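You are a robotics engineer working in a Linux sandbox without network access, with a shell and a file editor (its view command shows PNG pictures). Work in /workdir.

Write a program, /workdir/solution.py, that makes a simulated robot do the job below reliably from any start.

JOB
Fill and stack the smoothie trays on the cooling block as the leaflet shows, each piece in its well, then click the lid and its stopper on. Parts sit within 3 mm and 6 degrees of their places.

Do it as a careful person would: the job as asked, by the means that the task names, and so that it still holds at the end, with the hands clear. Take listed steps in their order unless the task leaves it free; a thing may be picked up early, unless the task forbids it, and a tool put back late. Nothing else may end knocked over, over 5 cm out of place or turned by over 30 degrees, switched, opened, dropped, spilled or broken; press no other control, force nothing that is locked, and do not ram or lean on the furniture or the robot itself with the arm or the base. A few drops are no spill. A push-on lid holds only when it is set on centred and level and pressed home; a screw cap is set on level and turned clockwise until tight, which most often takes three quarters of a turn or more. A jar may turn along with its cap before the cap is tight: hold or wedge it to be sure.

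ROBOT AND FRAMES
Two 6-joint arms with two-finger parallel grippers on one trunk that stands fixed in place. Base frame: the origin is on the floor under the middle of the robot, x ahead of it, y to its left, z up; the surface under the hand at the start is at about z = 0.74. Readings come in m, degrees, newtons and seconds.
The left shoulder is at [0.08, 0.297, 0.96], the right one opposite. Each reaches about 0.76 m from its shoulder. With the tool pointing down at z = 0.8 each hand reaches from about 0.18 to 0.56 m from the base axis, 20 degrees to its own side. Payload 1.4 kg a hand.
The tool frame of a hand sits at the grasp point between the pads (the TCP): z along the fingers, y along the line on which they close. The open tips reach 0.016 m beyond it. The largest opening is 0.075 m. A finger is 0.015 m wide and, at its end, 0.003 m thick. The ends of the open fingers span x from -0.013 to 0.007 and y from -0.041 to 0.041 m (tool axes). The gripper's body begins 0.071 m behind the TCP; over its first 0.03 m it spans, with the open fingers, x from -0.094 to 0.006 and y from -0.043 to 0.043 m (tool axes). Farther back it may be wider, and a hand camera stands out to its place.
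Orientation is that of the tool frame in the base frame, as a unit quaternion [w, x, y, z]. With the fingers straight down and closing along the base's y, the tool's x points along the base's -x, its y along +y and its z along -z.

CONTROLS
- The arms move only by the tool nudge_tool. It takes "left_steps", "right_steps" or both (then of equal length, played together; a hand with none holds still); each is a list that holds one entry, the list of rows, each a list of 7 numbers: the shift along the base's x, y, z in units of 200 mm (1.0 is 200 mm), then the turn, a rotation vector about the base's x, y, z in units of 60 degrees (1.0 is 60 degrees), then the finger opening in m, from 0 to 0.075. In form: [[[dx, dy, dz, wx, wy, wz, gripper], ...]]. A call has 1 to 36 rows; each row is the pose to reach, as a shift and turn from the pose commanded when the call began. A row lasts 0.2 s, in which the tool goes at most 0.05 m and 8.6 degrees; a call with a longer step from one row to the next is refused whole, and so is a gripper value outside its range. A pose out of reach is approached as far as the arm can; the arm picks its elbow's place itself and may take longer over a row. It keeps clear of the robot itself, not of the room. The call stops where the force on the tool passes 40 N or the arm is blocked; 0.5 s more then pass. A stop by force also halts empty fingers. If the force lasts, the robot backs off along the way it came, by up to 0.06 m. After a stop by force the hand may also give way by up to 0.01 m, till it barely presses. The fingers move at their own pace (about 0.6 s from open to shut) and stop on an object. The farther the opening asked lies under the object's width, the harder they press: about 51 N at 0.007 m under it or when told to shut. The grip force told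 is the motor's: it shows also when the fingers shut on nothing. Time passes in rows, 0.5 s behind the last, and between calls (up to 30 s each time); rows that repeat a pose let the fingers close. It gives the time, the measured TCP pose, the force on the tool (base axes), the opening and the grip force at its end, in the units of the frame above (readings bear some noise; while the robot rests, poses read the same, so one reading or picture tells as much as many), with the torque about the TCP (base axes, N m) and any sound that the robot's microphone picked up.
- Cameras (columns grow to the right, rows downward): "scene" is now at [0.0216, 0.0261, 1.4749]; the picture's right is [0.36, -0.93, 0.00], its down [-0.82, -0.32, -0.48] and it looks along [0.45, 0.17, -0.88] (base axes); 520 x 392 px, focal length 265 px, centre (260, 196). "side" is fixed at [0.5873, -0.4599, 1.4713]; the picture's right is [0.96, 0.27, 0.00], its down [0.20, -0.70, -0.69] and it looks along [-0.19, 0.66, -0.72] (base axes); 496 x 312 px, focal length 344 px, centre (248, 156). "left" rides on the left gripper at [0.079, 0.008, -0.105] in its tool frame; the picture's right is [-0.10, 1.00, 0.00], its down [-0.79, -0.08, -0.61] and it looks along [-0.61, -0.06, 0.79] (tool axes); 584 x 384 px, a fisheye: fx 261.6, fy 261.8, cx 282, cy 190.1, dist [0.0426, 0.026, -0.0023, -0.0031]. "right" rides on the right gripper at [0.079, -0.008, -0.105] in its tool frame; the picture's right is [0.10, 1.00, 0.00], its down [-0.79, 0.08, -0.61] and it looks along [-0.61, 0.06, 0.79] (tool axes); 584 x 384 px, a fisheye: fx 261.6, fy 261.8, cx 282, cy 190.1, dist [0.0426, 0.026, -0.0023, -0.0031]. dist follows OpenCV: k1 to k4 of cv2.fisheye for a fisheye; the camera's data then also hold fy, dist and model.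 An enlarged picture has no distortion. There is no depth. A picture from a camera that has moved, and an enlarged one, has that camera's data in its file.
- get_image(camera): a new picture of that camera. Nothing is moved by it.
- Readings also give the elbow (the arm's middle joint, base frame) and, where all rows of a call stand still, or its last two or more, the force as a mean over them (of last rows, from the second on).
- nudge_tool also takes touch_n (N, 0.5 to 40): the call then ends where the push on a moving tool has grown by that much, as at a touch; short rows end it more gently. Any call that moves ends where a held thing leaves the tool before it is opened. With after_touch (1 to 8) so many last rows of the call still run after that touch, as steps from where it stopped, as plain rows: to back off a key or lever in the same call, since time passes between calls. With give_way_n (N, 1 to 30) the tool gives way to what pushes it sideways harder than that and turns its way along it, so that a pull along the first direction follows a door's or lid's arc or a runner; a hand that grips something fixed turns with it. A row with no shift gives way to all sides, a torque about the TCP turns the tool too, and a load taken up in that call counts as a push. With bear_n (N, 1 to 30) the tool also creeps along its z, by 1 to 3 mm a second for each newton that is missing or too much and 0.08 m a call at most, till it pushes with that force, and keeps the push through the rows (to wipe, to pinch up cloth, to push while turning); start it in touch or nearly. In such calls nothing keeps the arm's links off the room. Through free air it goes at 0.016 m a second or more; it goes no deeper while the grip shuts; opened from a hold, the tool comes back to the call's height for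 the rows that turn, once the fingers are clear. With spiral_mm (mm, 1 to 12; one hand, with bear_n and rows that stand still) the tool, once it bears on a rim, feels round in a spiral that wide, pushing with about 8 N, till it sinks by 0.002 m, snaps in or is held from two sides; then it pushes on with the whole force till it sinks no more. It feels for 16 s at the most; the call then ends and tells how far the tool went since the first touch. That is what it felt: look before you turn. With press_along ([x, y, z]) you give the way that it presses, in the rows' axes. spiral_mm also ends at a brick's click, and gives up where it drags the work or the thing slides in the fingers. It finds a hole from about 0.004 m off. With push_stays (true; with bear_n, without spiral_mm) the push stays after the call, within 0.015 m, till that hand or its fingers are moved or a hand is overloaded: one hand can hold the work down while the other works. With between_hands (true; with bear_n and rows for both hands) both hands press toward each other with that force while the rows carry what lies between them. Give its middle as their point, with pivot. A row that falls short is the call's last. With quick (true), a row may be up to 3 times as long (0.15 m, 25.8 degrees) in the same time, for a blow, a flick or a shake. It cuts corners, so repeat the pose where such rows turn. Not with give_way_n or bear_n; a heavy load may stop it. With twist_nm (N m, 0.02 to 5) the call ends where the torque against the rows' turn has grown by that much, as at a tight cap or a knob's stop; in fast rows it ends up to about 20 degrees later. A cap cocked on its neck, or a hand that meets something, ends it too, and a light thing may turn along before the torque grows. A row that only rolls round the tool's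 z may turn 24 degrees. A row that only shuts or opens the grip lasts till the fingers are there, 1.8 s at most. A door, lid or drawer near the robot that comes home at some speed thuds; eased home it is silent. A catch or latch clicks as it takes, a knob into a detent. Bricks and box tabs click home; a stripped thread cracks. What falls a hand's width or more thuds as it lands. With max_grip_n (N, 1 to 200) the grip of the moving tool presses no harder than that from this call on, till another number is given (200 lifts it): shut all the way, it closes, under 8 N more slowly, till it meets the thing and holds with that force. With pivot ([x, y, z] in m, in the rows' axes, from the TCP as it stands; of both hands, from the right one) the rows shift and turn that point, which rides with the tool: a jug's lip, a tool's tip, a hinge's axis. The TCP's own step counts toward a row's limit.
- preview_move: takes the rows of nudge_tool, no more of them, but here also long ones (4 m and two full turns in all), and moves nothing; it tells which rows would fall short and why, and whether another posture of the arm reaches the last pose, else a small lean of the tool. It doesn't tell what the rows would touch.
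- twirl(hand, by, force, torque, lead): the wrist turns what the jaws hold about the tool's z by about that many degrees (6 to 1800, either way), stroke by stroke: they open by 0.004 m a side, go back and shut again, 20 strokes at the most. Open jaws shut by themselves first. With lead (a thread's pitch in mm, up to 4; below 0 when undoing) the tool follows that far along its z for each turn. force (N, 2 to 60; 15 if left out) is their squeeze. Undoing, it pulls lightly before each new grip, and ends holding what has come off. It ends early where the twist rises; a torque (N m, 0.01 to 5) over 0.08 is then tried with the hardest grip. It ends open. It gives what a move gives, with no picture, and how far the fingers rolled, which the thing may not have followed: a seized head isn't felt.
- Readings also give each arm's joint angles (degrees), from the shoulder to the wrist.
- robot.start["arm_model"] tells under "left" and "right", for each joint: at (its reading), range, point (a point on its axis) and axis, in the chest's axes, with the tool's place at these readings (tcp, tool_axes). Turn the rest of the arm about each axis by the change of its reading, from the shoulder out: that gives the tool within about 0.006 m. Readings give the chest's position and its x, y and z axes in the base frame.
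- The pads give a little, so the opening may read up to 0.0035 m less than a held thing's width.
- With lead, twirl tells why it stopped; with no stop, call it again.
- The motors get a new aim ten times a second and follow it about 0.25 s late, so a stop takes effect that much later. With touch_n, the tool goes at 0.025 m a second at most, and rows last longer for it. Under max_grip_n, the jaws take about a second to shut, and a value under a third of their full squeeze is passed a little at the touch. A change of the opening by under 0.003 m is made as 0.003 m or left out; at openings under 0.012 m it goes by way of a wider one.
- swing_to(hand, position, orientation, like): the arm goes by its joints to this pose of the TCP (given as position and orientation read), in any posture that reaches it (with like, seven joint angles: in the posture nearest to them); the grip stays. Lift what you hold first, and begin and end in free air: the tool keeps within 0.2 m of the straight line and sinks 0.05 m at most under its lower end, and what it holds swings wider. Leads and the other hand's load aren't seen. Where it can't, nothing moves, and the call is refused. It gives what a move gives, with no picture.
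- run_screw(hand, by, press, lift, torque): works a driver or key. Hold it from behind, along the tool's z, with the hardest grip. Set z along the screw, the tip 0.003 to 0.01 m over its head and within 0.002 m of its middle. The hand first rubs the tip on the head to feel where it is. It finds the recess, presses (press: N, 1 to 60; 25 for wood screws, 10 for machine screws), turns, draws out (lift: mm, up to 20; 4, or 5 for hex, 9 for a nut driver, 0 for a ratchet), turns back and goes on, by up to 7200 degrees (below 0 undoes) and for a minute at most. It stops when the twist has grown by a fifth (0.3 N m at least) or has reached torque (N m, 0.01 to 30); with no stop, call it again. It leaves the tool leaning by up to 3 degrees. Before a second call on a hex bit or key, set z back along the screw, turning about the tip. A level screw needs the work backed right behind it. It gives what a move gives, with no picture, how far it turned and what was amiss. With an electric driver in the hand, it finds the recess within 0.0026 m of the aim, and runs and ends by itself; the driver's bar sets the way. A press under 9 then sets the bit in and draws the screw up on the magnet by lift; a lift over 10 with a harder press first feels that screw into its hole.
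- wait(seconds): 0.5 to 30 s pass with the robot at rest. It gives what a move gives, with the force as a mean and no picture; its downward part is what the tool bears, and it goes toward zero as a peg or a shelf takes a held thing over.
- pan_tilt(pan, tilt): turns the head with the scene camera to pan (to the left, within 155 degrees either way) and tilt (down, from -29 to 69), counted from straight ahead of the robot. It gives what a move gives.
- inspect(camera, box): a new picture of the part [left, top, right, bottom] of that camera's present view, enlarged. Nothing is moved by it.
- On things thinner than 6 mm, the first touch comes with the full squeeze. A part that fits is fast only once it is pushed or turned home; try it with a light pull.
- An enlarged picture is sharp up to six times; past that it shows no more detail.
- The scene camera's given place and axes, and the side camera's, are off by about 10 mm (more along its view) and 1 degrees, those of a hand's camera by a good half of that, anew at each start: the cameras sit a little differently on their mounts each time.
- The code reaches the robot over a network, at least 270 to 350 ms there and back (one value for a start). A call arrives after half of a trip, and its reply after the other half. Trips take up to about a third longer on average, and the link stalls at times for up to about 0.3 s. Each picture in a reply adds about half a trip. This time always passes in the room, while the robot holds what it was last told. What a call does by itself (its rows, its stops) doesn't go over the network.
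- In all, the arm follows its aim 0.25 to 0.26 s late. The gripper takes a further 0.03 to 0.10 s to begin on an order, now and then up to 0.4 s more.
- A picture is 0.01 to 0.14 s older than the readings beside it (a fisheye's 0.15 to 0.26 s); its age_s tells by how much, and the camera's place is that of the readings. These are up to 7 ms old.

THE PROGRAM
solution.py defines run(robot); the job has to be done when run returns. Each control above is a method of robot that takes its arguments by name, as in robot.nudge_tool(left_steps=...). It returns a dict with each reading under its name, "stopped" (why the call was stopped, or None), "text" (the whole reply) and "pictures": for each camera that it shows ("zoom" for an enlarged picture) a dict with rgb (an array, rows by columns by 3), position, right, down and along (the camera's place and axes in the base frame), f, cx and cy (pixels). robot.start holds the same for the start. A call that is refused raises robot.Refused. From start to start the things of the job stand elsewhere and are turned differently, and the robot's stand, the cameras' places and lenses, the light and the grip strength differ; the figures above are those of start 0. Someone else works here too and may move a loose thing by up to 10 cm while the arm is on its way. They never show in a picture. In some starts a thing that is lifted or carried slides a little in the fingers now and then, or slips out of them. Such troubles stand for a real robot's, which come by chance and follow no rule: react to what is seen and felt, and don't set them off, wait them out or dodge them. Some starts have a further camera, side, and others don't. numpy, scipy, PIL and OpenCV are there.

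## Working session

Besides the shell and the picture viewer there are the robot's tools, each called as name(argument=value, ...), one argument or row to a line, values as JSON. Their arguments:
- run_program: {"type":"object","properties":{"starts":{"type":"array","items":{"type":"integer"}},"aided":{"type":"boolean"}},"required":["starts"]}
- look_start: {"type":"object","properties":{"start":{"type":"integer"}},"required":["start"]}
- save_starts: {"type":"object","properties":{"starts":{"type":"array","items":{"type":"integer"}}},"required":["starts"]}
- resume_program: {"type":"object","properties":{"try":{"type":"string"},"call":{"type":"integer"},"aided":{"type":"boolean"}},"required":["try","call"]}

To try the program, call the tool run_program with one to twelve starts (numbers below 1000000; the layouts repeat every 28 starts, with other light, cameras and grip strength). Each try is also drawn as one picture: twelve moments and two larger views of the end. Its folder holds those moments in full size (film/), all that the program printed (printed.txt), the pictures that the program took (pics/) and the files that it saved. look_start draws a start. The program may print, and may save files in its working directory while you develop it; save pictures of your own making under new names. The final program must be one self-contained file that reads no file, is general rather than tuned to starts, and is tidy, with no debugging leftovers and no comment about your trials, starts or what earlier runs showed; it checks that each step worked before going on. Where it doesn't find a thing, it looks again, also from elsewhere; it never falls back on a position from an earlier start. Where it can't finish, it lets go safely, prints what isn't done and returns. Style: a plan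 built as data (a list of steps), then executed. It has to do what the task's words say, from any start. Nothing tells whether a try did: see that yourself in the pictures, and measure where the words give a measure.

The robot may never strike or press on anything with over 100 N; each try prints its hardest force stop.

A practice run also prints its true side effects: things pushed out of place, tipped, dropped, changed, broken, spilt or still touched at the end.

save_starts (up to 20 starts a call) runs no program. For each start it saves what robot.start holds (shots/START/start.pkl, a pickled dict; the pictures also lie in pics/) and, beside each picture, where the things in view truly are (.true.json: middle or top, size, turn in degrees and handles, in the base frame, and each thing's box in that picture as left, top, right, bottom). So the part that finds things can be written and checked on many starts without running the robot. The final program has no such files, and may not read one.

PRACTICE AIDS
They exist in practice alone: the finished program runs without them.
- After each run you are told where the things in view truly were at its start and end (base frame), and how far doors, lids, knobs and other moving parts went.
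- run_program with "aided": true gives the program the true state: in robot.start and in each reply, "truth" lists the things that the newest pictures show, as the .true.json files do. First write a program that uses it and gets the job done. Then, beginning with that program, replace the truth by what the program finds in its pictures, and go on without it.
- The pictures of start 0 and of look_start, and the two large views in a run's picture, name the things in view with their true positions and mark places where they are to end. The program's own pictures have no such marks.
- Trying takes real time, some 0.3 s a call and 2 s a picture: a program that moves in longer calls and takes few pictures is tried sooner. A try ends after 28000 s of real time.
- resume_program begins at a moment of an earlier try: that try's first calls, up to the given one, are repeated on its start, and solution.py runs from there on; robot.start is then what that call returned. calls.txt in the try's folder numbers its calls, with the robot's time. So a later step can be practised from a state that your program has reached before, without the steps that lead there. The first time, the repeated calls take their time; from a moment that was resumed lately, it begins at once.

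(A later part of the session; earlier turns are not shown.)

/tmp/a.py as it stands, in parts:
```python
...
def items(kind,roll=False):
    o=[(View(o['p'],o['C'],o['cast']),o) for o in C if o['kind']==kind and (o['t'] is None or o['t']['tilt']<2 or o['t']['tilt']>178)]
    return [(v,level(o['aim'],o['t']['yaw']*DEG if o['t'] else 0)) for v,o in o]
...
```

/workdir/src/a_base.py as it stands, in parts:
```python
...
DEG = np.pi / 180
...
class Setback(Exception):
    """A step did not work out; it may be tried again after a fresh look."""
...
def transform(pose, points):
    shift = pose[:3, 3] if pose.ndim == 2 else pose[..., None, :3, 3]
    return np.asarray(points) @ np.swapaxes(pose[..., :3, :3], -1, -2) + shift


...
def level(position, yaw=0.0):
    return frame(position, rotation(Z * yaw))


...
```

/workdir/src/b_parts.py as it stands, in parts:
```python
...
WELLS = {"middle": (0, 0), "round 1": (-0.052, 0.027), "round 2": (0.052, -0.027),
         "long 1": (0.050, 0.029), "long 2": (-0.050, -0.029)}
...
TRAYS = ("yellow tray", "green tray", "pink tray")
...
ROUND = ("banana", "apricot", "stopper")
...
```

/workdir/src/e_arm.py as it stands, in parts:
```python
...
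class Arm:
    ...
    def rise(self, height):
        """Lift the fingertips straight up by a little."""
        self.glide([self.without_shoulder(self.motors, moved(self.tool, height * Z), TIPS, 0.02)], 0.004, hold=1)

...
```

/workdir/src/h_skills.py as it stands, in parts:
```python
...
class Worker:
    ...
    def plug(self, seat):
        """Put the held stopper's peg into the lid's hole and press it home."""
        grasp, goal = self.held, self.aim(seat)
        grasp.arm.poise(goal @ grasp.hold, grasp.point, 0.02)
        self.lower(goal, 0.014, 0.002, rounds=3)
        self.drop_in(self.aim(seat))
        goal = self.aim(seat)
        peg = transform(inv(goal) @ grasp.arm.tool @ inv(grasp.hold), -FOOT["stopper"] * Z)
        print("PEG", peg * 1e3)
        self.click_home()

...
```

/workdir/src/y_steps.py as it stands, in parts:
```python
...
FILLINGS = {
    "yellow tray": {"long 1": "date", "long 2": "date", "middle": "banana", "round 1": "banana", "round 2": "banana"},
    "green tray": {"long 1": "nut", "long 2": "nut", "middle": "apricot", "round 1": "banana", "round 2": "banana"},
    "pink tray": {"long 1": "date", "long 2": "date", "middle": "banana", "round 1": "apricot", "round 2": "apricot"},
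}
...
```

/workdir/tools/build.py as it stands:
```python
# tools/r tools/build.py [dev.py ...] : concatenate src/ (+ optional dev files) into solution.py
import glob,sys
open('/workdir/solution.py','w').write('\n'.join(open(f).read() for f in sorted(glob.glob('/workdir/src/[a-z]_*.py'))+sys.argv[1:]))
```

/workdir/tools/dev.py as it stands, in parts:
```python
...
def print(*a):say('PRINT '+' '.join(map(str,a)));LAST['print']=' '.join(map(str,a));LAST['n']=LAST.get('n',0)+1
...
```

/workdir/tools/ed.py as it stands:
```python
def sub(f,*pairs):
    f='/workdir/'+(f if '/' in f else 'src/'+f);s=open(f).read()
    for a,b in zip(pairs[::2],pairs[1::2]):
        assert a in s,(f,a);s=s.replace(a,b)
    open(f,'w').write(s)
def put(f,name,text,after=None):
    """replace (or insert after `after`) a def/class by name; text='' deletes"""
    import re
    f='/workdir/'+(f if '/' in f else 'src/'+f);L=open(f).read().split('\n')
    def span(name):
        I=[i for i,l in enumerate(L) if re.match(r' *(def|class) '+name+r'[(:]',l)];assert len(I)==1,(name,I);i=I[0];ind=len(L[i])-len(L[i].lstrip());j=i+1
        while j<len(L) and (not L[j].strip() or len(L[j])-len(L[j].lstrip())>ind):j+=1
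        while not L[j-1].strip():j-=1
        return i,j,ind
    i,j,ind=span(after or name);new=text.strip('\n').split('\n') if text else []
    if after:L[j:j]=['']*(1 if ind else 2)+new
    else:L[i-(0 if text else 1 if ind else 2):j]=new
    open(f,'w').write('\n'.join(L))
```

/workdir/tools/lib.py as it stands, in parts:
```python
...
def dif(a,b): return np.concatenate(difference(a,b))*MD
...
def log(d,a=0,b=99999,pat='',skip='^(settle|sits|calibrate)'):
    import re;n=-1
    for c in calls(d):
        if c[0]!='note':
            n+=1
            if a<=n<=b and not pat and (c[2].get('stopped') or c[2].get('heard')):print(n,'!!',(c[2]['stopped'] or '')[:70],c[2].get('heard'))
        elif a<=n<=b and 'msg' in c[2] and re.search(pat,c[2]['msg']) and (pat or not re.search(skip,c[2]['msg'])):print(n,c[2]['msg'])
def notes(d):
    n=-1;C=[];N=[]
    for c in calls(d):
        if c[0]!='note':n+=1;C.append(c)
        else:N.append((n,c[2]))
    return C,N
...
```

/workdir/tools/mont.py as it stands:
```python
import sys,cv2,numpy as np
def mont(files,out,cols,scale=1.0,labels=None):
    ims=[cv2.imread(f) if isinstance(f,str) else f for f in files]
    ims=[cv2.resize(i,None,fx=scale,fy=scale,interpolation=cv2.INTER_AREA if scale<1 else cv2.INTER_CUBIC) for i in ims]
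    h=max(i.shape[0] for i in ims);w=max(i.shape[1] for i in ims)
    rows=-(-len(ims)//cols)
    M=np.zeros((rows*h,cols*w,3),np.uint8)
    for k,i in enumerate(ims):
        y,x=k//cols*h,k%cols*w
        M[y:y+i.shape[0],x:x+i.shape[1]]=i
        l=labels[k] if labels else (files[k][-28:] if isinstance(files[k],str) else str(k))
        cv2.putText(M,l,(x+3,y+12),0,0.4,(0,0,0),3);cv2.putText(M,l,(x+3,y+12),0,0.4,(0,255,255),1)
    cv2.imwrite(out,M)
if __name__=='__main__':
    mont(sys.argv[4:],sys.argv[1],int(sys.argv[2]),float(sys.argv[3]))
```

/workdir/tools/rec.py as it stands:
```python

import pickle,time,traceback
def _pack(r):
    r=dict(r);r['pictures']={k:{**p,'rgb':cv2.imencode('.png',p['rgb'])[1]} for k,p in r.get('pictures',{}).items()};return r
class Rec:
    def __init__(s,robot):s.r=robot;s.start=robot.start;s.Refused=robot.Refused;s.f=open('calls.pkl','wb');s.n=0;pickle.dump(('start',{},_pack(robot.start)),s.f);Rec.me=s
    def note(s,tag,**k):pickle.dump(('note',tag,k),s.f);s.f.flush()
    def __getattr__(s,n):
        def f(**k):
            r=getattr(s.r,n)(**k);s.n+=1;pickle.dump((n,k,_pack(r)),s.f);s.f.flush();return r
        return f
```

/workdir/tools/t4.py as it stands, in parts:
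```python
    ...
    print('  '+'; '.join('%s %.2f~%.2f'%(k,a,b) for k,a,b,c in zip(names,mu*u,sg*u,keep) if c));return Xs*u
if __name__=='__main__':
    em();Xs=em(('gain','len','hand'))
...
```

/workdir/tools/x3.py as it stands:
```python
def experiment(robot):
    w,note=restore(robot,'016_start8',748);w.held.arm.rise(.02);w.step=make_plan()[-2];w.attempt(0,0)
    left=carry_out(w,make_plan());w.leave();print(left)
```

```bash
cd /workdir && tools/r <<'E'
from lib import *
log('022_start8')
E
```

```text
3 PRINT Traceback (most recent call last):
  File "solution.py", line 1897, in run
    try:(globals().get('experiment') or _run)(robot)
        ~~~~~~~~~~~~~~~~~~~~~~~~~~~~~~~~~~~~~^^^^^^^
  File "solution.py", line 1902, in experiment
    w,note=restore(robot,'016_start8',748);w.held.arm.rise(.02);w.step=make_plan()[-2];w.attempt(0,0)
                                                                                       ~~~~~~~~~^^^^^
  File "solution.py", line 1844, in g
    b=before(s,*a,**k) if before else None
      ~~~~~~^^^^^^^^^^
  File "solution.py", line 1863, in <lambda>
    _wrap(Worker,'attempt',before=lambda w,plan,todo:say(f'=== {describe(todo[0])}',state=state(w),step=tuple(todo[0])))
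                                                                         ~~~~^^^
TypeError: 'int' object is not subscriptable
```

```bash
cd /workdir && sed -i 's/w.attempt(0,0)/w.attempt(0,[w.step])/' tools/x3.py && tools/r tools/build.py tools/rec.py tools/dev.py tools/x3.py
```

```text
(no output)
```

resume_program(
  try="016_start8",
  call=748,
  aided=true,
)

```text
start 8: the program ran to its end; ended at 1713 s after 59 calls; force stops 0; side effects: none; picture: runs/023_start8/film.png
truly, at the start (base frame, m): cooling block middle [0.426, 0.282, 0.755], turned 100.0 degrees; yellow freezer tray middle [0.475, 0.67, 0.768], turned -90.0 degrees; banana round middle [0.332, -0.037, 0.76], turned 10.0 degrees; banana round middle [0.329, 0.021, 0.76], turned 13.0 degrees; banana round middle [0.332, 0.078, 0.76], turned 11.0 degrees; large date middle [0.384, 0.02, 0.758], turned -8.0 degrees; large date middle [0.385, 0.077, 0.758], turned 0.0 degrees; green freezer tray middle [0.332, 0.494, 0.768], turned 0.0 degrees; banana round middle [0.332, 0.132, 0.76], turned 11.0 degrees; dried apricot middle [0.277, 0.019, 0.758], turned -10.0 degrees; banana round middle [0.438, -0.083, 0.76], turned 79.0 degrees; brazil nut middle [0.385, -0.09, 0.758], turned -1.0 degrees; brazil nut middle [0.386, -0.038, 0.758], turned 1.0 degrees; pink freezer tray middle [0.297, 0.706, 0.768], turned -72.0 degrees; dried apricot middle [0.225, 0.063, 0.753], turned 84.0 degrees; banana round middle [0.214, -0.037, 0.755], turned 39.0 degrees
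truly, at the end (base frame, m): cooling block middle [0.426, 0.282, 0.755], turned 100.0 degrees; yellow freezer tray middle [0.426, 0.283, 0.783], turned 100.0 degrees; green freezer tray middle [0.426, 0.283, 0.814], turned -80.0 degrees; pink freezer tray middle [0.425, 0.283, 0.845], turned 100.0 degrees; tray lid middle [0.425, 0.283, 0.87], turned -80.0 degrees; vent stopper middle [0.425, 0.283, 0.886], turned -49.0 degrees
cpu 4 prints 2 []
```

```bash
cd /workdir && tools/r <<'E'
from lib import *
log('023_start8')
E
```

```text
3 === lid on the pink tray
4 carried to [430.5 278.9 867.5] yaw 100 tilt 0.1 lean 6
5 check_hold grey sup 0.70 d [-0.7 0.3 1.8 -0.4 1.1 -0.3]
6 watch_hold grey sup 0.76 d [1.1 -0.4 0.7 -0.1 -0.2 -0.2]
6 nest pink sup 0.64 d [1.9 0.3 0.0 0.0 0.0 0.0]
8 lowered h 11.0 miss 1.7 off [1.7 0.1 12.2 0.1 0.5 0.1]
9 watch_hold grey sup 0.67 d [-1.7 -0.6 1.4 -0.2 -0.4 -0.0]
12 lowered h 0.0 miss 0.4 off [-0.1 -0.2 0.6 -0.0 0.0 0.0]
14 watch_hold grey sup 0.66 d [-0.3 -0.1 -0.8 -0.3 -0.2 -0.0]
14 nested True lid d [0.1 -0.5 1.5 0.1 -0.9 -180.0]
18 !!  snap
19 press True calls 5
24 nested True lid d [1.3 -0.0 -0.8 -0.1 -0.4 -180.0]
27 survey b/y/g/p/l lid1 sto2
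27 === stopper on the lid
27 choose left stopper at [483.6 -89.3 758.5] yaw 168 tilt 0.0 cost 3.1 w 0.014 lean 30 direct True
30 resting stopper sup 0.92 [486.4 -87.9 759.6] yaw 169 tilt 0.0 floors [0.750]
30 approach left stopper at [486.4 -87.9 759.6] yaw 169 tilt 0.0 cost 3.2 w 0.014 lean 30 direct True
36 shut gap 12.9 force 25.4
38 check_hold blue sup 0.77 d [-0.1 0.2 -0.2 -0.3 -0.0 0.5]
39 carried to [432.1 279.2 880.3] yaw -155 tilt 0.1 lean 30
40 sight grey sup 0.81 d [-1.0 -0.0 -0.3 0.1 0.1 0.1]
41 check_hold blue sup 0.76 d [0.1 -0.0 -0.1 0.0 0.3 -0.1]
43 lowered h 14.0 miss 1.7 off [0.3 -1.6 14.6 -0.2 0.7 -0.3]
44 sight grey sup 0.80 d [0.0 -0.1 0.7 0.1 -0.2 0.1]
45 check_hold blue sup 0.74 d [0.1 -0.0 -0.1 0.1 0.1 -0.1]
46 lowered h 0.0 miss 0.3 off [0.2 -0.3 0.1 -0.1 0.9 -0.0]
48 sight grey sup 0.77 d [0.1 0.2 0.3 0.1 0.0 0.2]
49 check_hold blue sup 0.71 d [-0.0 -0.0 -0.0 0.2 -0.2 -0.0]
49 PRINT PEG [ 0.45358377  0.72798407 -1.3962092 ]
50 !!  snap
51 press True calls 2
59 survey b/y/g/p/l lid1 sto2 hol1
59 PRINT []
```

```bash
cd /workdir && tools/r <<'E'
from ed import *
sub('h_skills.py','''        print("PEG", peg * 1e3)
''','''        if peg[2] > -0.0007 and norm(peg[:2]) > 0.0015:
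            grasp.arm.rise(0.015)
            raise Setback("the stopper missed its hole")
''')
E
cat > tools/grade.py <<'E'
from lib import *
import re,os
def grade(d,verbose=True):
    C,N=notes(d);M=[(n,k['msg']) for n,k in N if 'msg' in k];seen={};fl={}
    for c in C:
        T=c[2].get('truth') or []
        for t in T:
            if t['size'][0]>.15 or 'stopper' in t['name']:fl[t['name'].split()[0] if 'lid' not in t['name'] else 'lid']=t
        for tr in TRAYS:
            t=[t for t in T if t['name'].startswith(tr.split()[0])]
            if not t:continue
            P=level(t[0]['centre'],t[0]['yaw']*DEG)
            for wl,kind in FILLINGS[tr].items():
                for p in T:
                    l=transform(inv(P),p['centre'])-[*WELLS[wl],-.001 if kind=='banana' else -.003]
                    if kind in p['name'] and norm(l)<.012:seen[tr,wl]=(norm(l)*1e3,abs((p['yaw']-t[0]['yaw']+90)%180-90)*(kind not in ROUND),min(p['tilt'],180-p['tilt']))
    S=np.array(list(seen.values())).reshape(-1,3);last=[c[2] for c in C if 'time_s' in c[2]][-1]
    ch=['cooling','yellow','green','pink','lid','vent'];rel=' '.join(''.join(f'{v:+.0f}' for v in (np.subtract(fl[b]['centre'],fl[a]['centre'])*1e3-[0,0,z])) for a,b,z in zip(ch,ch[1:],(28,31,31,25,16)) if a in fl and b in fl)
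    V={}
    for n,k in N:
        if k.get('who')=='sits':V[tuple((k['seat'][:3,3]/.02).round())]=dif(k['pose'],k['seat'])*[1,1,1,0,0,k['kind'] not in ROUND]
    V=np.array(list(V.values())).reshape(-1,6)
    print(f"{d} calls {len(C)} t {last['time_s']:.0f} snaps {sum('snap' in str(c[2].get('heard')) for c in C)} thuds {[n for n,c in enumerate(C) if 'thud' in str(c[2].get('heard'))]}"+(f" | true {len(S)} off {np.median(S[:,0]):.1f}/{S[:,0].max():.1f} yaw {S[:,1].max():.0f} tilt {S[:,2].max():.0f} | {rel}" if len(S) else '')+(f" | seen {norm(V[:,:3],axis=1).max():.1f}mm {abs(V[:,5]).max():.1f}deg" if len(V) else ''))
    P=[(n,m[6:]) for n,m in M if m.startswith('PRINT')];prev=None
    for n,m in P:
        m=re.sub(r'the (left|right) arm did not get there: stopped in row \d+ |; the commanded pose.*|the | tray| in the','',m)
        m=m[:90] if 'Traceback' not in m and 'File' not in m else m[-400:]
        if verbose:print(f'\n    {n} {m}' if m!=prev and prev else f'    {n} {m}' if not prev else f' ,{n}',end='')
        prev=m
    print()
if __name__=='__main__':
    for r in sys.argv[1:]:
        for d in sorted(glob.glob(f'runs/{r}*'),key=lambda s:int(s.split('start')[1])):os.system(f'rm -rf {d}/pics');grade(d[5:])
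E
tools/r tools/grade.py 016; tools/r tools/build.py tools/rec.py tools/dev.py
```

```text
016_start0 calls 1081 t 2221 snaps 0 thuds [] | true 12 off 2.7/5.3 yaw 2 tilt 0 | -1+1+0 -1+0-0 +0+1+0 | seen 2.4mm 2.2deg
    150 date yellow (long 2): fingers did not close on date
    233 banana yellow (round 1): (left hand): held thing left tool
    701 lid on pink: (left hand): held thing left tool ,722
    785 lid on pink: lid did not drop into pink ,834 ,878 ,928 ,975 ,1022 ,1077
    1080 Not done: lid on pink; stopper on lid
016_start3 calls 960 t 1889 snaps 0 thuds [] | true 12 off 2.5/3.9 yaw 1 tilt 0 | +0+0+0 +0+1-0 +1+1+0 | seen 2.3mm 1.5deg
    724 lid on pink: lid did not drop into pink ,780 ,837 ,897
    959 All steps are done.
016_start8 calls 787 t 1671 snaps 0 thuds [] | true 12 off 1.5/3.4 yaw 3 tilt 0 | +0+1+0 +1+0-0 +0+1+0 | seen 2.3mm 2.4deg
    441 pink on green: pink did not drop into green
    693 apricot pink (round 2): fingers did not close on apricot
    786 All steps are done.
016_start12 calls 389 t 730 snaps 0 thuds [] | true 6 off 1.2/2.0 yaw 1 tilt 0 | -1+0+0 +1+0-0 -27+384-77 | seen 1.8mm 0.9deg
    264 green on yellow: green did not drop into yellow
    360 nut green (long 2): no nut is in sight ,364 ,368 ,372 ,376 ,380 ,384
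    388 Not done: nut green (long 2); apricot green (middle); banana green (round 1); banana green
```

run_program(
  starts=[1,2,5,7,10,11,13,18,21,23,24,26],
  aided=true,
)

```text
start 1: the program ran to its end; ended at 978 s after 498 calls; force stops 0; side effects: pack yellow on the floor; picture: runs/024_start1/film.png
truly, at the start (base frame, m): cooling block middle [0.485, 0.276, 0.755], turned -94.0 degrees; yellow freezer tray middle [0.58, 0.669, 0.768], turned -119.0 degrees; banana round middle [0.382, -0.036, 0.76], turned 10.0 degrees; banana round middle [0.436, -0.035, 0.76], turned -153.0 degrees; banana round middle [0.343, 0.076, 0.76], turned 33.0 degrees; large date middle [0.434, 0.02, 0.758], turned -8.0 degrees; large date middle [0.435, 0.077, 0.758], turned 0.0 degrees; green freezer tray middle [0.484, 0.479, 0.768], turned 2.0 degrees; banana round middle [0.382, 0.132, 0.76], turned 11.0 degrees; dried apricot middle [0.35, 0.023, 0.758], turned 163.0 degrees; banana round middle [0.326, -0.09, 0.76], turned -16.0 degrees; brazil nut middle [0.435, -0.09, 0.758], turned -1.0 degrees; brazil nut middle [0.618, -0.125, 0.754], turned 131.0 degrees; pink freezer tray middle [0.351, 0.704, 0.768], turned -78.0 degrees; dried apricot middle [0.276, 0.079, 0.753], turned 5.0 degrees; banana round middle [0.326, -0.034, 0.76], turned -11.0 degrees
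truly, at the end (base frame, m): cooling block middle [0.485, 0.276, 0.755], turned -94.0 degrees; yellow freezer tray middle [-0.368, 0.506, 0.018], turned 35.0 degrees; banana round middle [0.382, -0.036, 0.76], turned 10.0 degrees; banana round middle [0.436, -0.035, 0.76], turned -153.0 degrees; banana round middle [0.343, 0.076, 0.76], turned 33.0 degrees; large date middle [0.434, 0.02, 0.758], turned -8.0 degrees; large date middle [0.435, 0.077, 0.758], turned 0.0 degrees; green freezer tray middle [0.482, 0.486, 0.768], turned 3.0 degrees; banana round middle [0.382, 0.132, 0.76], turned 11.0 degrees; dried apricot middle [0.35, 0.023, 0.758], turned 163.0 degrees; banana round middle [0.326, -0.09, 0.76], turned -16.0 degrees; brazil nut middle [0.435, -0.09, 0.758], turned -1.0 degrees; brazil nut middle [0.618, -0.125, 0.754], turned 131.0 degrees; pink freezer tray middle [0.351, 0.704, 0.768], turned -78.0 degrees; dried apricot middle [0.276, 0.079, 0.753], turned 5.0 degrees; banana round middle [0.326, -0.034, 0.76], turned -11.0 degrees
cpu 15 prints 10 Not done: yellow tray on the block; date in the yellow tray (long 1);

start 2: the program ran to its end; ended at 2699 s after 1324 calls; force stops 0; side effects: none; picture: runs/024_start2/film.png
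truly, at the start (base frame, m): cooling block middle [0.48, 0.178, 0.755], turned -89.0 degrees; yellow freezer tray middle [0.575, 0.57, 0.768], turned -90.0 degrees; banana round middle [0.432, -0.137, 0.76], turned 10.0 degrees; banana round middle [0.429, -0.079, 0.76], turned 13.0 degrees; banana round middle [0.432, -0.022, 0.76], turned 11.0 degrees; large date middle [0.325, -0.136, 0.748], turned -89.0 degrees; large date middle [0.483, -0.126, 0.758], turned 104.0 degrees; green freezer tray middle [0.393, 0.363, 0.768], turned -8.0 degrees; banana round middle [0.324, 0.071, 0.75], turned -22.0 degrees; dried apricot middle [0.377, -0.081, 0.758], turned -10.0 degrees; banana round middle [0.343, -0.207, 0.76], turned 114.0 degrees; brazil nut middle [0.485, -0.19, 0.758], turned -1.0 degrees; brazil nut middle [0.603, -0.209, 0.758], turned 152.0 degrees; pink freezer tray middle [0.415, 0.57, 0.768], turned -90.0 degrees; dried apricot middle [0.323, -0.003, 0.752], turned 67.0 degrees; banana round middle [0.426, 0.043, 0.76], turned 2.0 degrees
truly, at the end (base frame, m): cooling block middle [0.479, 0.179, 0.755], turned -89.0 degrees; yellow freezer tray middle [0.48, 0.178, 0.783], turned -90.0 degrees; banana round middle [0.507, 0.229, 0.813], turned 57.0 degrees; banana round middle [0.452, 0.125, 0.813], turned 51.0 degrees; banana round middle [0.507, 0.23, 0.782], turned 64.0 degrees; large date middle [0.45, 0.229, 0.78], turned 89.0 degrees; large date middle [0.453, 0.228, 0.842], turned 90.0 degrees; green freezer tray middle [0.481, 0.177, 0.814], turned -90.0 degrees; banana round middle [0.453, 0.125, 0.782], turned 57.0 degrees; dried apricot middle [0.507, 0.229, 0.842], turned 41.0 degrees; banana round middle [0.481, 0.177,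 0.844], turned 118.0 degrees; brazil nut middle [0.451, 0.227, 0.811], turned -90.0 degrees; brazil nut middle [0.508, 0.128, 0.811], turned 90.0 degrees; pink freezer tray middle [0.481, 0.177, 0.845], turned -90.0 degrees; dried apricot middle [0.456, 0.125, 0.842], turned 125.0 degrees; banana round middle [0.481, 0.176, 0.782], turned 42.0 degrees
cpu 61 prints 20 Not done: stopper on the lid

start 5: the program ran to its end; ended at 537 s after 252 calls; force stops 0; side effects: none; picture: runs/024_start5/film.png
truly, at the start (base frame, m): cooling block middle [0.511, 0.287, 0.755], turned -179.0 degrees; yellow freezer tray middle [0.636, 0.669, 0.768], turned -121.0 degrees; banana round middle [0.432, -0.037, 0.76], turned 10.0 degrees; banana round middle [0.429, 0.021, 0.76], turned 13.0 degrees; banana round middle [0.432, 0.078, 0.76], turned 11.0 degrees; large date middle [0.489, 0.004, 0.758], turned -170.0 degrees; large date middle [0.537, -0.066, 0.758], turned 115.0 degrees; green freezer tray middle [0.531, 0.441, 0.768], turned -8.0 degrees; banana round middle [0.432, 0.132, 0.76], turned 11.0 degrees; dried apricot middle [0.327, 0.02, 0.753], turned 120.0 degrees; banana round middle [0.323, -0.118, 0.755], turned 36.0 degrees; brazil nut middle [0.485, -0.09, 0.758], turned -1.0 degrees; brazil nut middle [0.486, -0.038, 0.758], turned 1.0 degrees; pink freezer tray middle [0.432, 0.673, 0.768], turned 109.0 degrees; dried apricot middle [0.374, 0.076, 0.758], turned -18.0 degrees; banana round middle [0.376, -0.034, 0.76], turned -11.0 degrees
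truly, at the end (base frame, m): cooling block middle [0.511, 0.287, 0.755], turned -179.0 degrees; yellow freezer tray middle [0.511, 0.288, 0.783], turned -180.0 degrees; banana round middle [0.432, -0.037, 0.76], turned 10.0 degrees; banana round middle [0.492, 0.046, 0.76], turned 14.0 degrees; banana round middle [0.432, 0.079, 0.76], turned 11.0 degrees; large date middle [0.489, 0.004, 0.758], turned -170.0 degrees; large date middle [0.391, 0.018, 0.758], turned 134.0 degrees; green freezer tray middle [0.531, 0.441, 0.768], turned -8.0 degrees; banana round middle [0.433, 0.132, 0.76], turned 11.0 degrees; dried apricot middle [0.327, 0.02, 0.753], turned 121.0 degrees; banana round middle [0.322, -0.118, 0.755], turned 36.0 degrees; brazil nut middle [0.485, -0.09, 0.758], turned -1.0 degrees; brazil nut middle [0.486, -0.038, 0.758], turned 0.0 degrees; pink freezer tray middle [0.431, 0.672, 0.768], turned 107.0 degrees; dried apricot middle [0.374, 0.076, 0.758], turned -18.0 degrees; banana round middle [0.376, -0.034, 0.76], turned -11.0 degrees
cpu 27 prints 10 Not done: date in the yellow tray (long 1); date in the yellow tray (l

start 7: the program ran to its end; ended at 1047 s after 516 calls; force stops 0; side effects: none; picture: runs/024_start7/film.png
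truly, at the start (base frame, m): cooling block middle [0.534, 0.237, 0.755], turned -83.0 degrees; yellow freezer tray middle [0.616, 0.614, 0.768], turned 155.0 degrees; banana round middle [0.432, -0.086, 0.76], turned 10.0 degrees; banana round middle [0.455, -0.031, 0.76], turned 54.0 degrees; banana round middle [0.432, 0.029, 0.76], turned 11.0 degrees; large date middle [0.361, 0.033, 0.758], turned 25.0 degrees; large date middle [0.641, -0.165, 0.758], turned 102.0 degrees; green freezer tray middle [0.54, 0.432, 0.768], turned 0.0 degrees; banana round middle [0.428, 0.114, 0.76], turned -84.0 degrees; dried apricot middle [0.377, -0.03, 0.758], turned -10.0 degrees; banana round middle [0.376, -0.14, 0.76], turned -16.0 degrees; brazil nut middle [0.557, -0.121, 0.758], turned -97.0 degrees; brazil nut middle [0.319, -0.144, 0.749], turned -59.0 degrees; pink freezer tray middle [0.415, 0.62, 0.768], turned -90.0 degrees; dried apricot middle [0.504, -0.147, 0.758], turned -133.0 degrees; banana round middle [0.5, 0.023, 0.76], turned 89.0 degrees
truly, at the end (base frame, m): cooling block middle [0.534, 0.237, 0.755], turned -83.0 degrees; yellow freezer tray middle [0.613, 0.61, 0.768], turned 155.0 degrees; banana round middle [0.432, -0.086, 0.76], turned 10.0 degrees; banana round middle [0.455, -0.031, 0.76], turned 54.0 degrees; banana round middle [0.432, 0.029, 0.76], turned 11.0 degrees; large date middle [0.361, 0.033, 0.758], turned 25.0 degrees; large date middle [0.641, -0.165, 0.758], turned 102.0 degrees; green freezer tray middle [0.54, 0.432, 0.768], turned 0.0 degrees; banana round middle [0.428, 0.114, 0.76], turned -84.0 degrees; dried apricot middle [0.377, -0.03, 0.758], turned -10.0 degrees; banana round middle [0.376, -0.14,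 0.76], turned -16.0 degrees; brazil nut middle [0.557, -0.121, 0.758], turned -97.0 degrees; brazil nut middle [0.319, -0.144, 0.749], turned -59.0 degrees; pink freezer tray middle [0.415, 0.62, 0.768], turned -90.0 degrees; dried apricot middle [0.504, -0.147, 0.758], turned -133.0 degrees; banana round middle [0.5, 0.023, 0.76], turned 89.0 degrees
cpu 14 prints 10 Not done: yellow tray on the block; date in the yellow tray (long 1);

start 10: the program ran to its end; ended at 2622 s after 1300 calls; force stops 0; side effects: none; picture: runs/024_start10/film.png
truly, at the start (base frame, m): cooling block middle [0.432, 0.194, 0.755], turned -6.0 degrees; yellow freezer tray middle [0.469, 0.563, 0.768], turned -91.0 degrees; banana round middle [0.211, -0.183, 0.755], turned -103.0 degrees; banana round middle [0.329, -0.078, 0.76], turned 13.0 degrees; banana round middle [0.332, -0.021, 0.76], turned 11.0 degrees; large date middle [0.446, -0.19, 0.758], turned 173.0 degrees; large date middle [0.385, -0.023, 0.758], turned 0.0 degrees; green freezer tray middle [0.43, 0.376, 0.768], turned -1.0 degrees; banana round middle [0.332, 0.032, 0.76], turned 11.0 degrees; dried apricot middle [0.277, -0.081, 0.758], turned -10.0 degrees; banana round middle [0.306, -0.193, 0.76], turned -130.0 degrees; brazil nut middle [0.225, -0.125, 0.748], turned -88.0 degrees; brazil nut middle [0.387, -0.17, 0.758], turned 173.0 degrees; pink freezer tray middle [0.263, 0.449, 0.768], turned -92.0 degrees; dried apricot middle [0.274, -0.024, 0.758], turned -18.0 degrees; banana round middle [0.386, -0.072, 0.76], turned 48.0 degrees
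truly, at the end (base frame, m): cooling block middle [0.431, 0.195, 0.755], turned -6.0 degrees; yellow freezer tray middle [0.432, 0.195, 0.783], turned 174.0 degrees; banana round middle [0.48, 0.162, 0.813], turned 118.0 degrees; banana round middle [0.384, 0.228, 0.813], turned 131.0 degrees; banana round middle [0.384, 0.228, 0.782], turned 85.0 degrees; large date middle [0.485, 0.218, 0.842], turned -6.0 degrees; large date middle [0.378, 0.171, 0.78], turned -7.0 degrees; green freezer tray middle [0.433, 0.196, 0.814], turned -6.0 degrees; banana round middle [0.432, 0.194, 0.782], turned 56.0 degrees; dried apricot middle [0.481, 0.164, 0.842], turned 102.0 degrees; banana round middle [0.434, 0.194, 0.844], turned -89.0 degrees; brazil nut middle [0.381, 0.172, 0.811], turned -7.0 degrees; brazil nut middle [0.485, 0.217, 0.811], turned 173.0 degrees; pink freezer tray middle [0.433, 0.196, 0.845], turned 173.0 degrees; dried apricot middle [0.387, 0.231, 0.842], turned 31.0 degrees; banana round middle [0.48, 0.162, 0.782], turned 12.0 degrees
cpu 57 prints 17 All steps are done.

start 11: the program ran to its end; ended at 1064 s after 515 calls; force stops 0; side effects: none; picture: runs/024_start11/film.png
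truly, at the start (base frame, m): cooling block middle [0.488, 0.183, 0.755], turned 99.0 degrees; yellow freezer tray middle [0.624, 0.566, 0.768], turned -90.0 degrees; banana round middle [0.482, -0.137, 0.76], turned 10.0 degrees; banana round middle [0.479, -0.079, 0.76], turned 13.0 degrees; banana round middle [0.595, -0.167, 0.76], turned 177.0 degrees; large date middle [0.534, -0.08, 0.758], turned -8.0 degrees; large date middle [0.535, -0.023, 0.758], turned 0.0 degrees; green freezer tray middle [0.484, 0.385, 0.768], turned 1.0 degrees; banana round middle [0.482, 0.032, 0.76], turned 11.0 degrees; dried apricot middle [0.48, -0.024, 0.758], turned -170.0 degrees; banana round middle [0.372, -0.154, 0.755], turned 91.0 degrees; brazil nut middle [0.698, -0.223, 0.758], turned 62.0 degrees; brazil nut middle [0.432, -0.188, 0.758], turned 100.0 degrees; pink freezer tray middle [0.464, 0.566, 0.768], turned -90.0 degrees; dried apricot middle [0.424, -0.024, 0.758], turned -18.0 degrees; banana round middle [0.426, -0.134, 0.76], turned -11.0 degrees
truly, at the end (base frame, m): cooling block middle [0.488, 0.183, 0.755], turned 99.0 degrees; yellow freezer tray middle [0.625, 0.57, 0.768], turned -89.0 degrees; banana round middle [0.482, -0.137, 0.76], turned 10.0 degrees; banana round middle [0.479, -0.079, 0.76], turned 13.0 degrees; banana round middle [0.595, -0.167, 0.76], turned 177.0 degrees; large date middle [0.534, -0.08, 0.758], turned -8.0 degrees; large date middle [0.535, -0.023, 0.758], turned 0.0 degrees; green freezer tray middle [0.484, 0.385, 0.768], turned 1.0 degrees; banana round middle [0.482, 0.032, 0.76], turned 11.0 degrees; dried apricot middle [0.48, -0.024, 0.758], turned -170.0 degrees; banana round middle [0.372, -0.154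, 0.755], turned 91.0 degrees; brazil nut middle [0.698, -0.223, 0.758], turned 62.0 degrees; brazil nut middle [0.432, -0.188, 0.758], turned 100.0 degrees; pink freezer tray middle [0.464, 0.566, 0.768], turned -90.0 degrees; dried apricot middle [0.424, -0.024, 0.758], turned -18.0 degrees; banana round middle [0.426, -0.134, 0.76], turned -11.0 degrees
cpu 14 prints 10 Not done: yellow tray on the block; date in the yellow tray (long 1);

start 13: the program ran to its end; ended at 952 s after 491 calls; force stops 0; side effects: none; picture: runs/024_start13/film.png
truly, at the start (base frame, m): cooling block middle [0.515, 0.194, 0.755], turned -88.0 degrees; yellow freezer tray middle [0.575, 0.57, 0.768], turned -90.0 degrees; banana round middle [0.432, -0.137, 0.76], turned 10.0 degrees; banana round middle [0.429, -0.079, 0.76], turned 13.0 degrees; banana round middle [0.432, -0.022, 0.76], turned 11.0 degrees; large date middle [0.484, -0.08, 0.758], turned -8.0 degrees; large date middle [0.485, -0.023, 0.758], turned 0.0 degrees; green freezer tray middle [0.54, 0.382, 0.768], turned 0.0 degrees; banana round middle [0.482, 0.043, 0.76], turned 69.0 degrees; dried apricot middle [0.377, -0.081, 0.758], turned -10.0 degrees; banana round middle [0.371, -0.21, 0.76], turned 165.0 degrees; brazil nut middle [0.529, -0.182, 0.758], turned -139.0 degrees; brazil nut middle [0.486, -0.138, 0.758], turned 1.0 degrees; pink freezer tray middle [0.415, 0.57, 0.768], turned -90.0 degrees; dried apricot middle [0.558, 0.032, 0.758], turned -2.0 degrees; banana round middle [0.337, -0.151, 0.76], turned 29.0 degrees
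truly, at the end (base frame, m): cooling block middle [0.515, 0.194, 0.755], turned -88.0 degrees; yellow freezer tray middle [0.576, 0.571, 0.768], turned -89.0 degrees; banana round middle [0.432, -0.137, 0.76], turned 10.0 degrees; banana round middle [0.429, -0.079, 0.76], turned 13.0 degrees; banana round middle [0.432, -0.022, 0.76], turned 11.0 degrees; large date middle [0.484, -0.08, 0.758], turned -8.0 degrees; large date middle [0.485, -0.023, 0.758], turned 0.0 degrees; green freezer tray middle [0.54, 0.382, 0.768], turned 0.0 degrees; banana round middle [0.482, 0.043, 0.76], turned 69.0 degrees; dried apricot middle [0.377, -0.081, 0.758], turned -10.0 degrees; banana round middle [0.371, -0.21, 0.76], turned 165.0 degrees; brazil nut middle [0.529, -0.182, 0.758], turned -139.0 degrees; brazil nut middle [0.486, -0.138, 0.758], turned 1.0 degrees; pink freezer tray middle [0.415, 0.57, 0.768], turned -90.0 degrees; dried apricot middle [0.558, 0.032, 0.758], turned -2.0 degrees; banana round middle [0.337, -0.151, 0.76], turned 29.0 degrees
cpu 14 prints 10 Not done: yellow tray on the block; date in the yellow tray (long 1);

start 18: the program ran to its end; ended at 1236 s after 641 calls; force stops 0; side effects: none; picture: runs/024_start18/film.png
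truly, at the start (base frame, m): cooling block middle [0.396, 0.142, 0.755], turned -162.0 degrees; yellow freezer tray middle [0.621, 0.516, 0.766], turned 78.0 degrees; banana round middle [0.447, -0.215, 0.76], turned 49.0 degrees; banana round middle [0.379, -0.128, 0.76], turned 13.0 degrees; banana round middle [0.382, -0.071, 0.76], turned 11.0 degrees; large date middle [0.44, -0.14, 0.758], turned 68.0 degrees; large date middle [0.435, -0.073, 0.758], turned 0.0 degrees; green freezer tray middle [0.49, 0.332, 0.768], turned 0.0 degrees; banana round middle [0.382, -0.018, 0.76], turned 11.0 degrees; dried apricot middle [0.327, -0.13, 0.758], turned -10.0 degrees; banana round middle [0.326, -0.24, 0.76], turned -16.0 degrees; brazil nut middle [0.606, -0.271, 0.758], turned 15.0 degrees; brazil nut middle [0.508, -0.24, 0.758], turned -102.0 degrees; pink freezer tray middle [0.365, 0.52, 0.768], turned -90.0 degrees; dried apricot middle [0.275, -0.06, 0.753], turned 73.0 degrees; banana round middle [0.275, -0.177, 0.755], turned -6.0 degrees
truly, at the end (base frame, m): cooling block middle [0.396, 0.142, 0.755], turned -162.0 degrees; yellow freezer tray middle [0.397, 0.142, 0.783], turned 18.0 degrees; banana round middle [0.447, -0.215, 0.76], turned 49.0 degrees; banana round middle [0.455, 0.13, 0.782], turned 16.0 degrees; banana round middle [0.34, 0.152, 0.782], turned 25.0 degrees; large date middle [0.44, -0.14, 0.758], turned 68.0 degrees; large date middle [0.36, 0.101, 0.78], turned 15.0 degrees; green freezer tray middle [0.491, 0.333, 0.768], turned 0.0 degrees; banana round middle [0.397, 0.142, 0.782], turned -64.0 degrees; dried apricot middle [0.328, -0.13, 0.758], turned -10.0 degrees; banana round middle [0.326, -0.24, 0.76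], turned -16.0 degrees; brazil nut middle [0.606, -0.271, 0.758], turned 15.0 degrees; brazil nut middle [0.508, -0.24, 0.758], turned -102.0 degrees; pink freezer tray middle [0.365, 0.52, 0.768], turned -90.0 degrees; dried apricot middle [0.275, -0.06, 0.753], turned 73.0 degrees; banana round middle [0.275, -0.177, 0.755], turned -6.0 degrees
cpu 28 prints 10 Not done: green tray on the yellow tray; nut in the green tray (long 1

start 21: the program ran to its end; ended at 2364 s after 1152 calls; force stops 0; side effects: none; picture: runs/024_start21/film.png
truly, at the start (base frame, m): cooling block middle [0.459, 0.183, 0.755], turned -88.0 degrees; yellow freezer tray middle [0.548, 0.569, 0.768], turned 66.0 degrees; banana round middle [0.348, -0.201, 0.76], turned 130.0 degrees; banana round middle [0.379, -0.078, 0.76], turned 13.0 degrees; banana round middle [0.431, -0.019, 0.76], turned 105.0 degrees; large date middle [0.447, -0.078, 0.758], turned -59.0 degrees; large date middle [0.263, -0.098, 0.749], turned 96.0 degrees; green freezer tray middle [0.488, 0.38, 0.768], turned 1.0 degrees; banana round middle [0.363, -0.005, 0.76], turned 68.0 degrees; dried apricot middle [0.327, -0.08, 0.758], turned -10.0 degrees; banana round middle [0.26, -0.198, 0.755], turned -101.0 degrees; brazil nut middle [0.435, -0.19, 0.758], turned -1.0 degrees; brazil nut middle [0.436, -0.138, 0.758], turned 1.0 degrees; pink freezer tray middle [0.361, 0.567, 0.768], turned -89.0 degrees; dried apricot middle [0.297, 0.015, 0.758], turned 154.0 degrees; banana round middle [0.326, -0.134, 0.76], turned -11.0 degrees
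truly, at the end (base frame, m): cooling block middle [0.459, 0.183, 0.755], turned -88.0 degrees; yellow freezer tray middle [0.458, 0.183, 0.783], turned 92.0 degrees; banana round middle [0.439, 0.129, 0.831], turned -152.0 degrees; banana round middle [0.483, 0.236, 0.782], turned 73.0 degrees; banana round middle [0.459, 0.182, 0.782], turned 141.0 degrees; large date middle [0.447, -0.078, 0.758], turned -59.0 degrees; large date middle [0.488, 0.135, 0.78], turned -88.0 degrees; green freezer tray middle [0.458, 0.182, 0.814], turned -88.0 degrees; banana round middle [0.435, 0.128, 0.782], turned 114.0 degrees; dried apricot middle [0.327, -0.08, 0.758], turned -10.0 degrees; banana round middle [0.43, 0.127, 0.812], turned -57.0 degrees; brazil nut middle [0.489, 0.133, 0.811], turned -87.0 degrees; brazil nut middle [0.427, 0.231, 0.811], turned 92.0 degrees; pink freezer tray middle [0.346, 0.54, 0.768], turned -89.0 degrees; dried apricot middle [0.297, 0.015, 0.758], turned 154.0 degrees; banana round middle [0.482, 0.234, 0.813], turned 57.0 degrees
cpu 59 prints 17 Not done: banana in the green tray (round 2); pink tray on the green t

start 23: the program ran to its end; ended at 2820 s after 1323 calls; force stops 0; side effects: none; picture: runs/024_start23/film.png
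truly, at the start (base frame, m): cooling block middle [0.461, 0.185, 0.755], turned -95.0 degrees; yellow freezer tray middle [0.525, 0.57, 0.768], turned -90.0 degrees; banana round middle [0.382, -0.137, 0.76], turned 10.0 degrees; banana round middle [0.335, -0.093, 0.76], turned -1.0 degrees; banana round middle [0.33, -0.02, 0.76], turned -115.0 degrees; large date middle [0.434, -0.08, 0.758], turned -8.0 degrees; large date middle [0.275, -0.09, 0.749], turned -93.0 degrees; green freezer tray middle [0.49, 0.382, 0.768], turned 0.0 degrees; banana round middle [0.348, 0.075, 0.755], turned -143.0 degrees; dried apricot middle [0.444, -0.023, 0.758], turned -102.0 degrees; banana round middle [0.274, -0.188, 0.755], turned 101.0 degrees; brazil nut middle [0.435, -0.19, 0.758], turned -1.0 degrees; brazil nut middle [0.436, -0.138, 0.758], turned 1.0 degrees; pink freezer tray middle [0.337, 0.56, 0.768], turned -74.0 degrees; dried apricot middle [0.271, -0.021, 0.751], turned -116.0 degrees; banana round middle [0.275, 0.059, 0.755], turned 150.0 degrees
truly, at the end (base frame, m): cooling block middle [0.461, 0.185, 0.755], turned -95.0 degrees; yellow freezer tray middle [0.462, 0.186, 0.783], turned -95.0 degrees; banana round middle [0.434, 0.137, 0.813], turned 45.0 degrees; banana round middle [0.497, 0.234, 0.813], turned 43.0 degrees; banana round middle [0.493, 0.232, 0.782], turned -72.0 degrees; large date middle [0.486, 0.133, 0.78], turned -94.0 degrees; large date middle [0.492, 0.135, 0.842], turned 86.0 degrees; green freezer tray middle [0.463, 0.186, 0.814], turned -95.0 degrees; banana round middle [0.462, 0.185, 0.782], turned 44.0 degrees; dried apricot middle [0.466, 0.186, 0.811], turned -95.0 degrees; banana round middle [0.466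, 0.185, 0.844], turned -162.0 degrees; brazil nut middle [0.49, 0.134, 0.811], turned 84.0 degrees; brazil nut middle [0.442, 0.238, 0.811], turned 85.0 degrees; pink freezer tray middle [0.463, 0.186, 0.845], turned -95.0 degrees; dried apricot middle [0.497, 0.234, 0.842], turned 126.0 degrees; banana round middle [0.432, 0.135, 0.782], turned -108.0 degrees
cpu 56 prints 15 Not done: lid on the pink tray; stopper on the lid

start 24: the program ran to its end; ended at 1760 s after 931 calls; force stops 0; side effects: none; picture: runs/024_start24/film.png
truly, at the start (base frame, m): cooling block middle [0.391, 0.153, 0.755], turned 168.0 degrees; yellow freezer tray middle [0.525, 0.52, 0.768], turned -90.0 degrees; banana round middle [0.382, -0.187, 0.76], turned 10.0 degrees; banana round middle [0.379, -0.129, 0.76], turned 13.0 degrees; banana round middle [0.382, -0.072, 0.76], turned 11.0 degrees; large date middle [0.436, -0.049, 0.758], turned 141.0 degrees; large date middle [0.273, -0.074, 0.748], turned -99.0 degrees; green freezer tray middle [0.49, 0.332, 0.768], turned 0.0 degrees; banana round middle [0.272, -0.162, 0.755], turned 12.0 degrees; dried apricot middle [0.327, -0.131, 0.758], turned -10.0 degrees; banana round middle [0.437, -0.25, 0.76], turned -100.0 degrees; brazil nut middle [0.563, -0.257, 0.758], turned -132.0 degrees; brazil nut middle [0.447, 0.031, 0.751], turned 93.0 degrees; pink freezer tray middle [0.352, 0.546, 0.768], turned 177.0 degrees; dried apricot middle [0.324, -0.074, 0.758], turned -18.0 degrees; banana round middle [0.326, -0.184, 0.76], turned -11.0 degrees
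truly, at the end (base frame, m): cooling block middle [0.391, 0.153, 0.755], turned 168.0 degrees; yellow freezer tray middle [0.391, 0.153, 0.783], turned 168.0 degrees; banana round middle [0.382, -0.187, 0.76], turned 10.0 degrees; banana round middle [0.437, 0.114, 0.782], turned 111.0 degrees; banana round middle [0.391, 0.153, 0.782], turned -51.0 degrees; large date middle [0.446, 0.169, 0.78], turned 167.0 degrees; large date middle [0.273, -0.074, 0.748], turned -99.0 degrees; green freezer tray middle [0.491, 0.334, 0.768], turned 0.0 degrees; banana round middle [0.346, 0.191, 0.782], turned 87.0 degrees; dried apricot middle [0.327, -0.131, 0.758], turned -10.0 degrees; banana round middle [0.437, -0.25, 0.76], turned -100.0 degrees; brazil nut middle [0.563, -0.257, 0.758], turned -132.0 degrees; brazil nut middle [0.447, 0.031, 0.751], turned 93.0 degrees; pink freezer tray middle [0.352, 0.546, 0.768], turned 177.0 degrees; dried apricot middle [0.324, -0.074, 0.758], turned -18.0 degrees; banana round middle [0.326, -0.184, 0.76], turned -11.0 degrees
cpu 30 prints 17 Not done: green tray on the yellow tray; nut in the green tray (long 1

start 26: the program ran to its end; ended at 2700 s after 1307 calls; force stops 0; side effects: none; picture: runs/024_start26/film.png
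truly, at the start (base frame, m): cooling block middle [0.443, 0.186, 0.755], turned -151.0 degrees; yellow freezer tray middle [0.539, 0.569, 0.768], turned 43.0 degrees; banana round middle [0.332, -0.137, 0.76], turned 10.0 degrees; banana round middle [0.329, -0.079, 0.76], turned 13.0 degrees; banana round middle [0.332, -0.022, 0.76], turned 11.0 degrees; large date middle [0.384, -0.08, 0.758], turned -8.0 degrees; large date middle [0.385, -0.023, 0.758], turned 0.0 degrees; green freezer tray middle [0.44, 0.382, 0.768], turned 0.0 degrees; banana round middle [0.332, 0.032, 0.76], turned 11.0 degrees; dried apricot middle [0.223, -0.147, 0.752], turned 93.0 degrees; banana round middle [0.213, -0.196, 0.755], turned 94.0 degrees; brazil nut middle [0.403, -0.192, 0.758], turned 38.0 degrees; brazil nut middle [0.576, -0.237, 0.749], turned 40.0 degrees; pink freezer tray middle [0.315, 0.57, 0.768], turned -90.0 degrees; dried apricot middle [0.274, -0.024, 0.758], turned -18.0 degrees; banana round middle [0.211, -0.08, 0.755], turned -114.0 degrees
truly, at the end (base frame, m): cooling block middle [0.443, 0.186, 0.755], turned -151.0 degrees; yellow freezer tray middle [0.444, 0.186, 0.783], turned 29.0 degrees; banana round middle [0.386, 0.184, 0.813], turned 62.0 degrees; banana round middle [0.502, 0.187, 0.782], turned -103.0 degrees; banana round middle [0.385, 0.184, 0.782], turned -31.0 degrees; large date middle [0.472, 0.234, 0.842], turned 29.0 degrees; large date middle [0.413, 0.134, 0.78], turned 29.0 degrees; green freezer tray middle [0.445, 0.186, 0.814], turned 29.0 degrees; banana round middle [0.443, 0.185, 0.782], turned 50.0 degrees; dried apricot middle [0.503, 0.187, 0.842], turned -142.0 degrees; banana round middle [0.445, 0.185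, 0.844], turned -13.0 degrees; brazil nut middle [0.476, 0.234, 0.811], turned -151.0 degrees; brazil nut middle [0.415, 0.136, 0.811], turned -151.0 degrees; pink freezer tray middle [0.445, 0.186, 0.845], turned -151.0 degrees; dried apricot middle [0.386, 0.184, 0.842], turned -21.0 degrees; banana round middle [0.504, 0.185, 0.813], turned 170.0 degrees
cpu 68 prints 19 Not done: stopper on the lid
```

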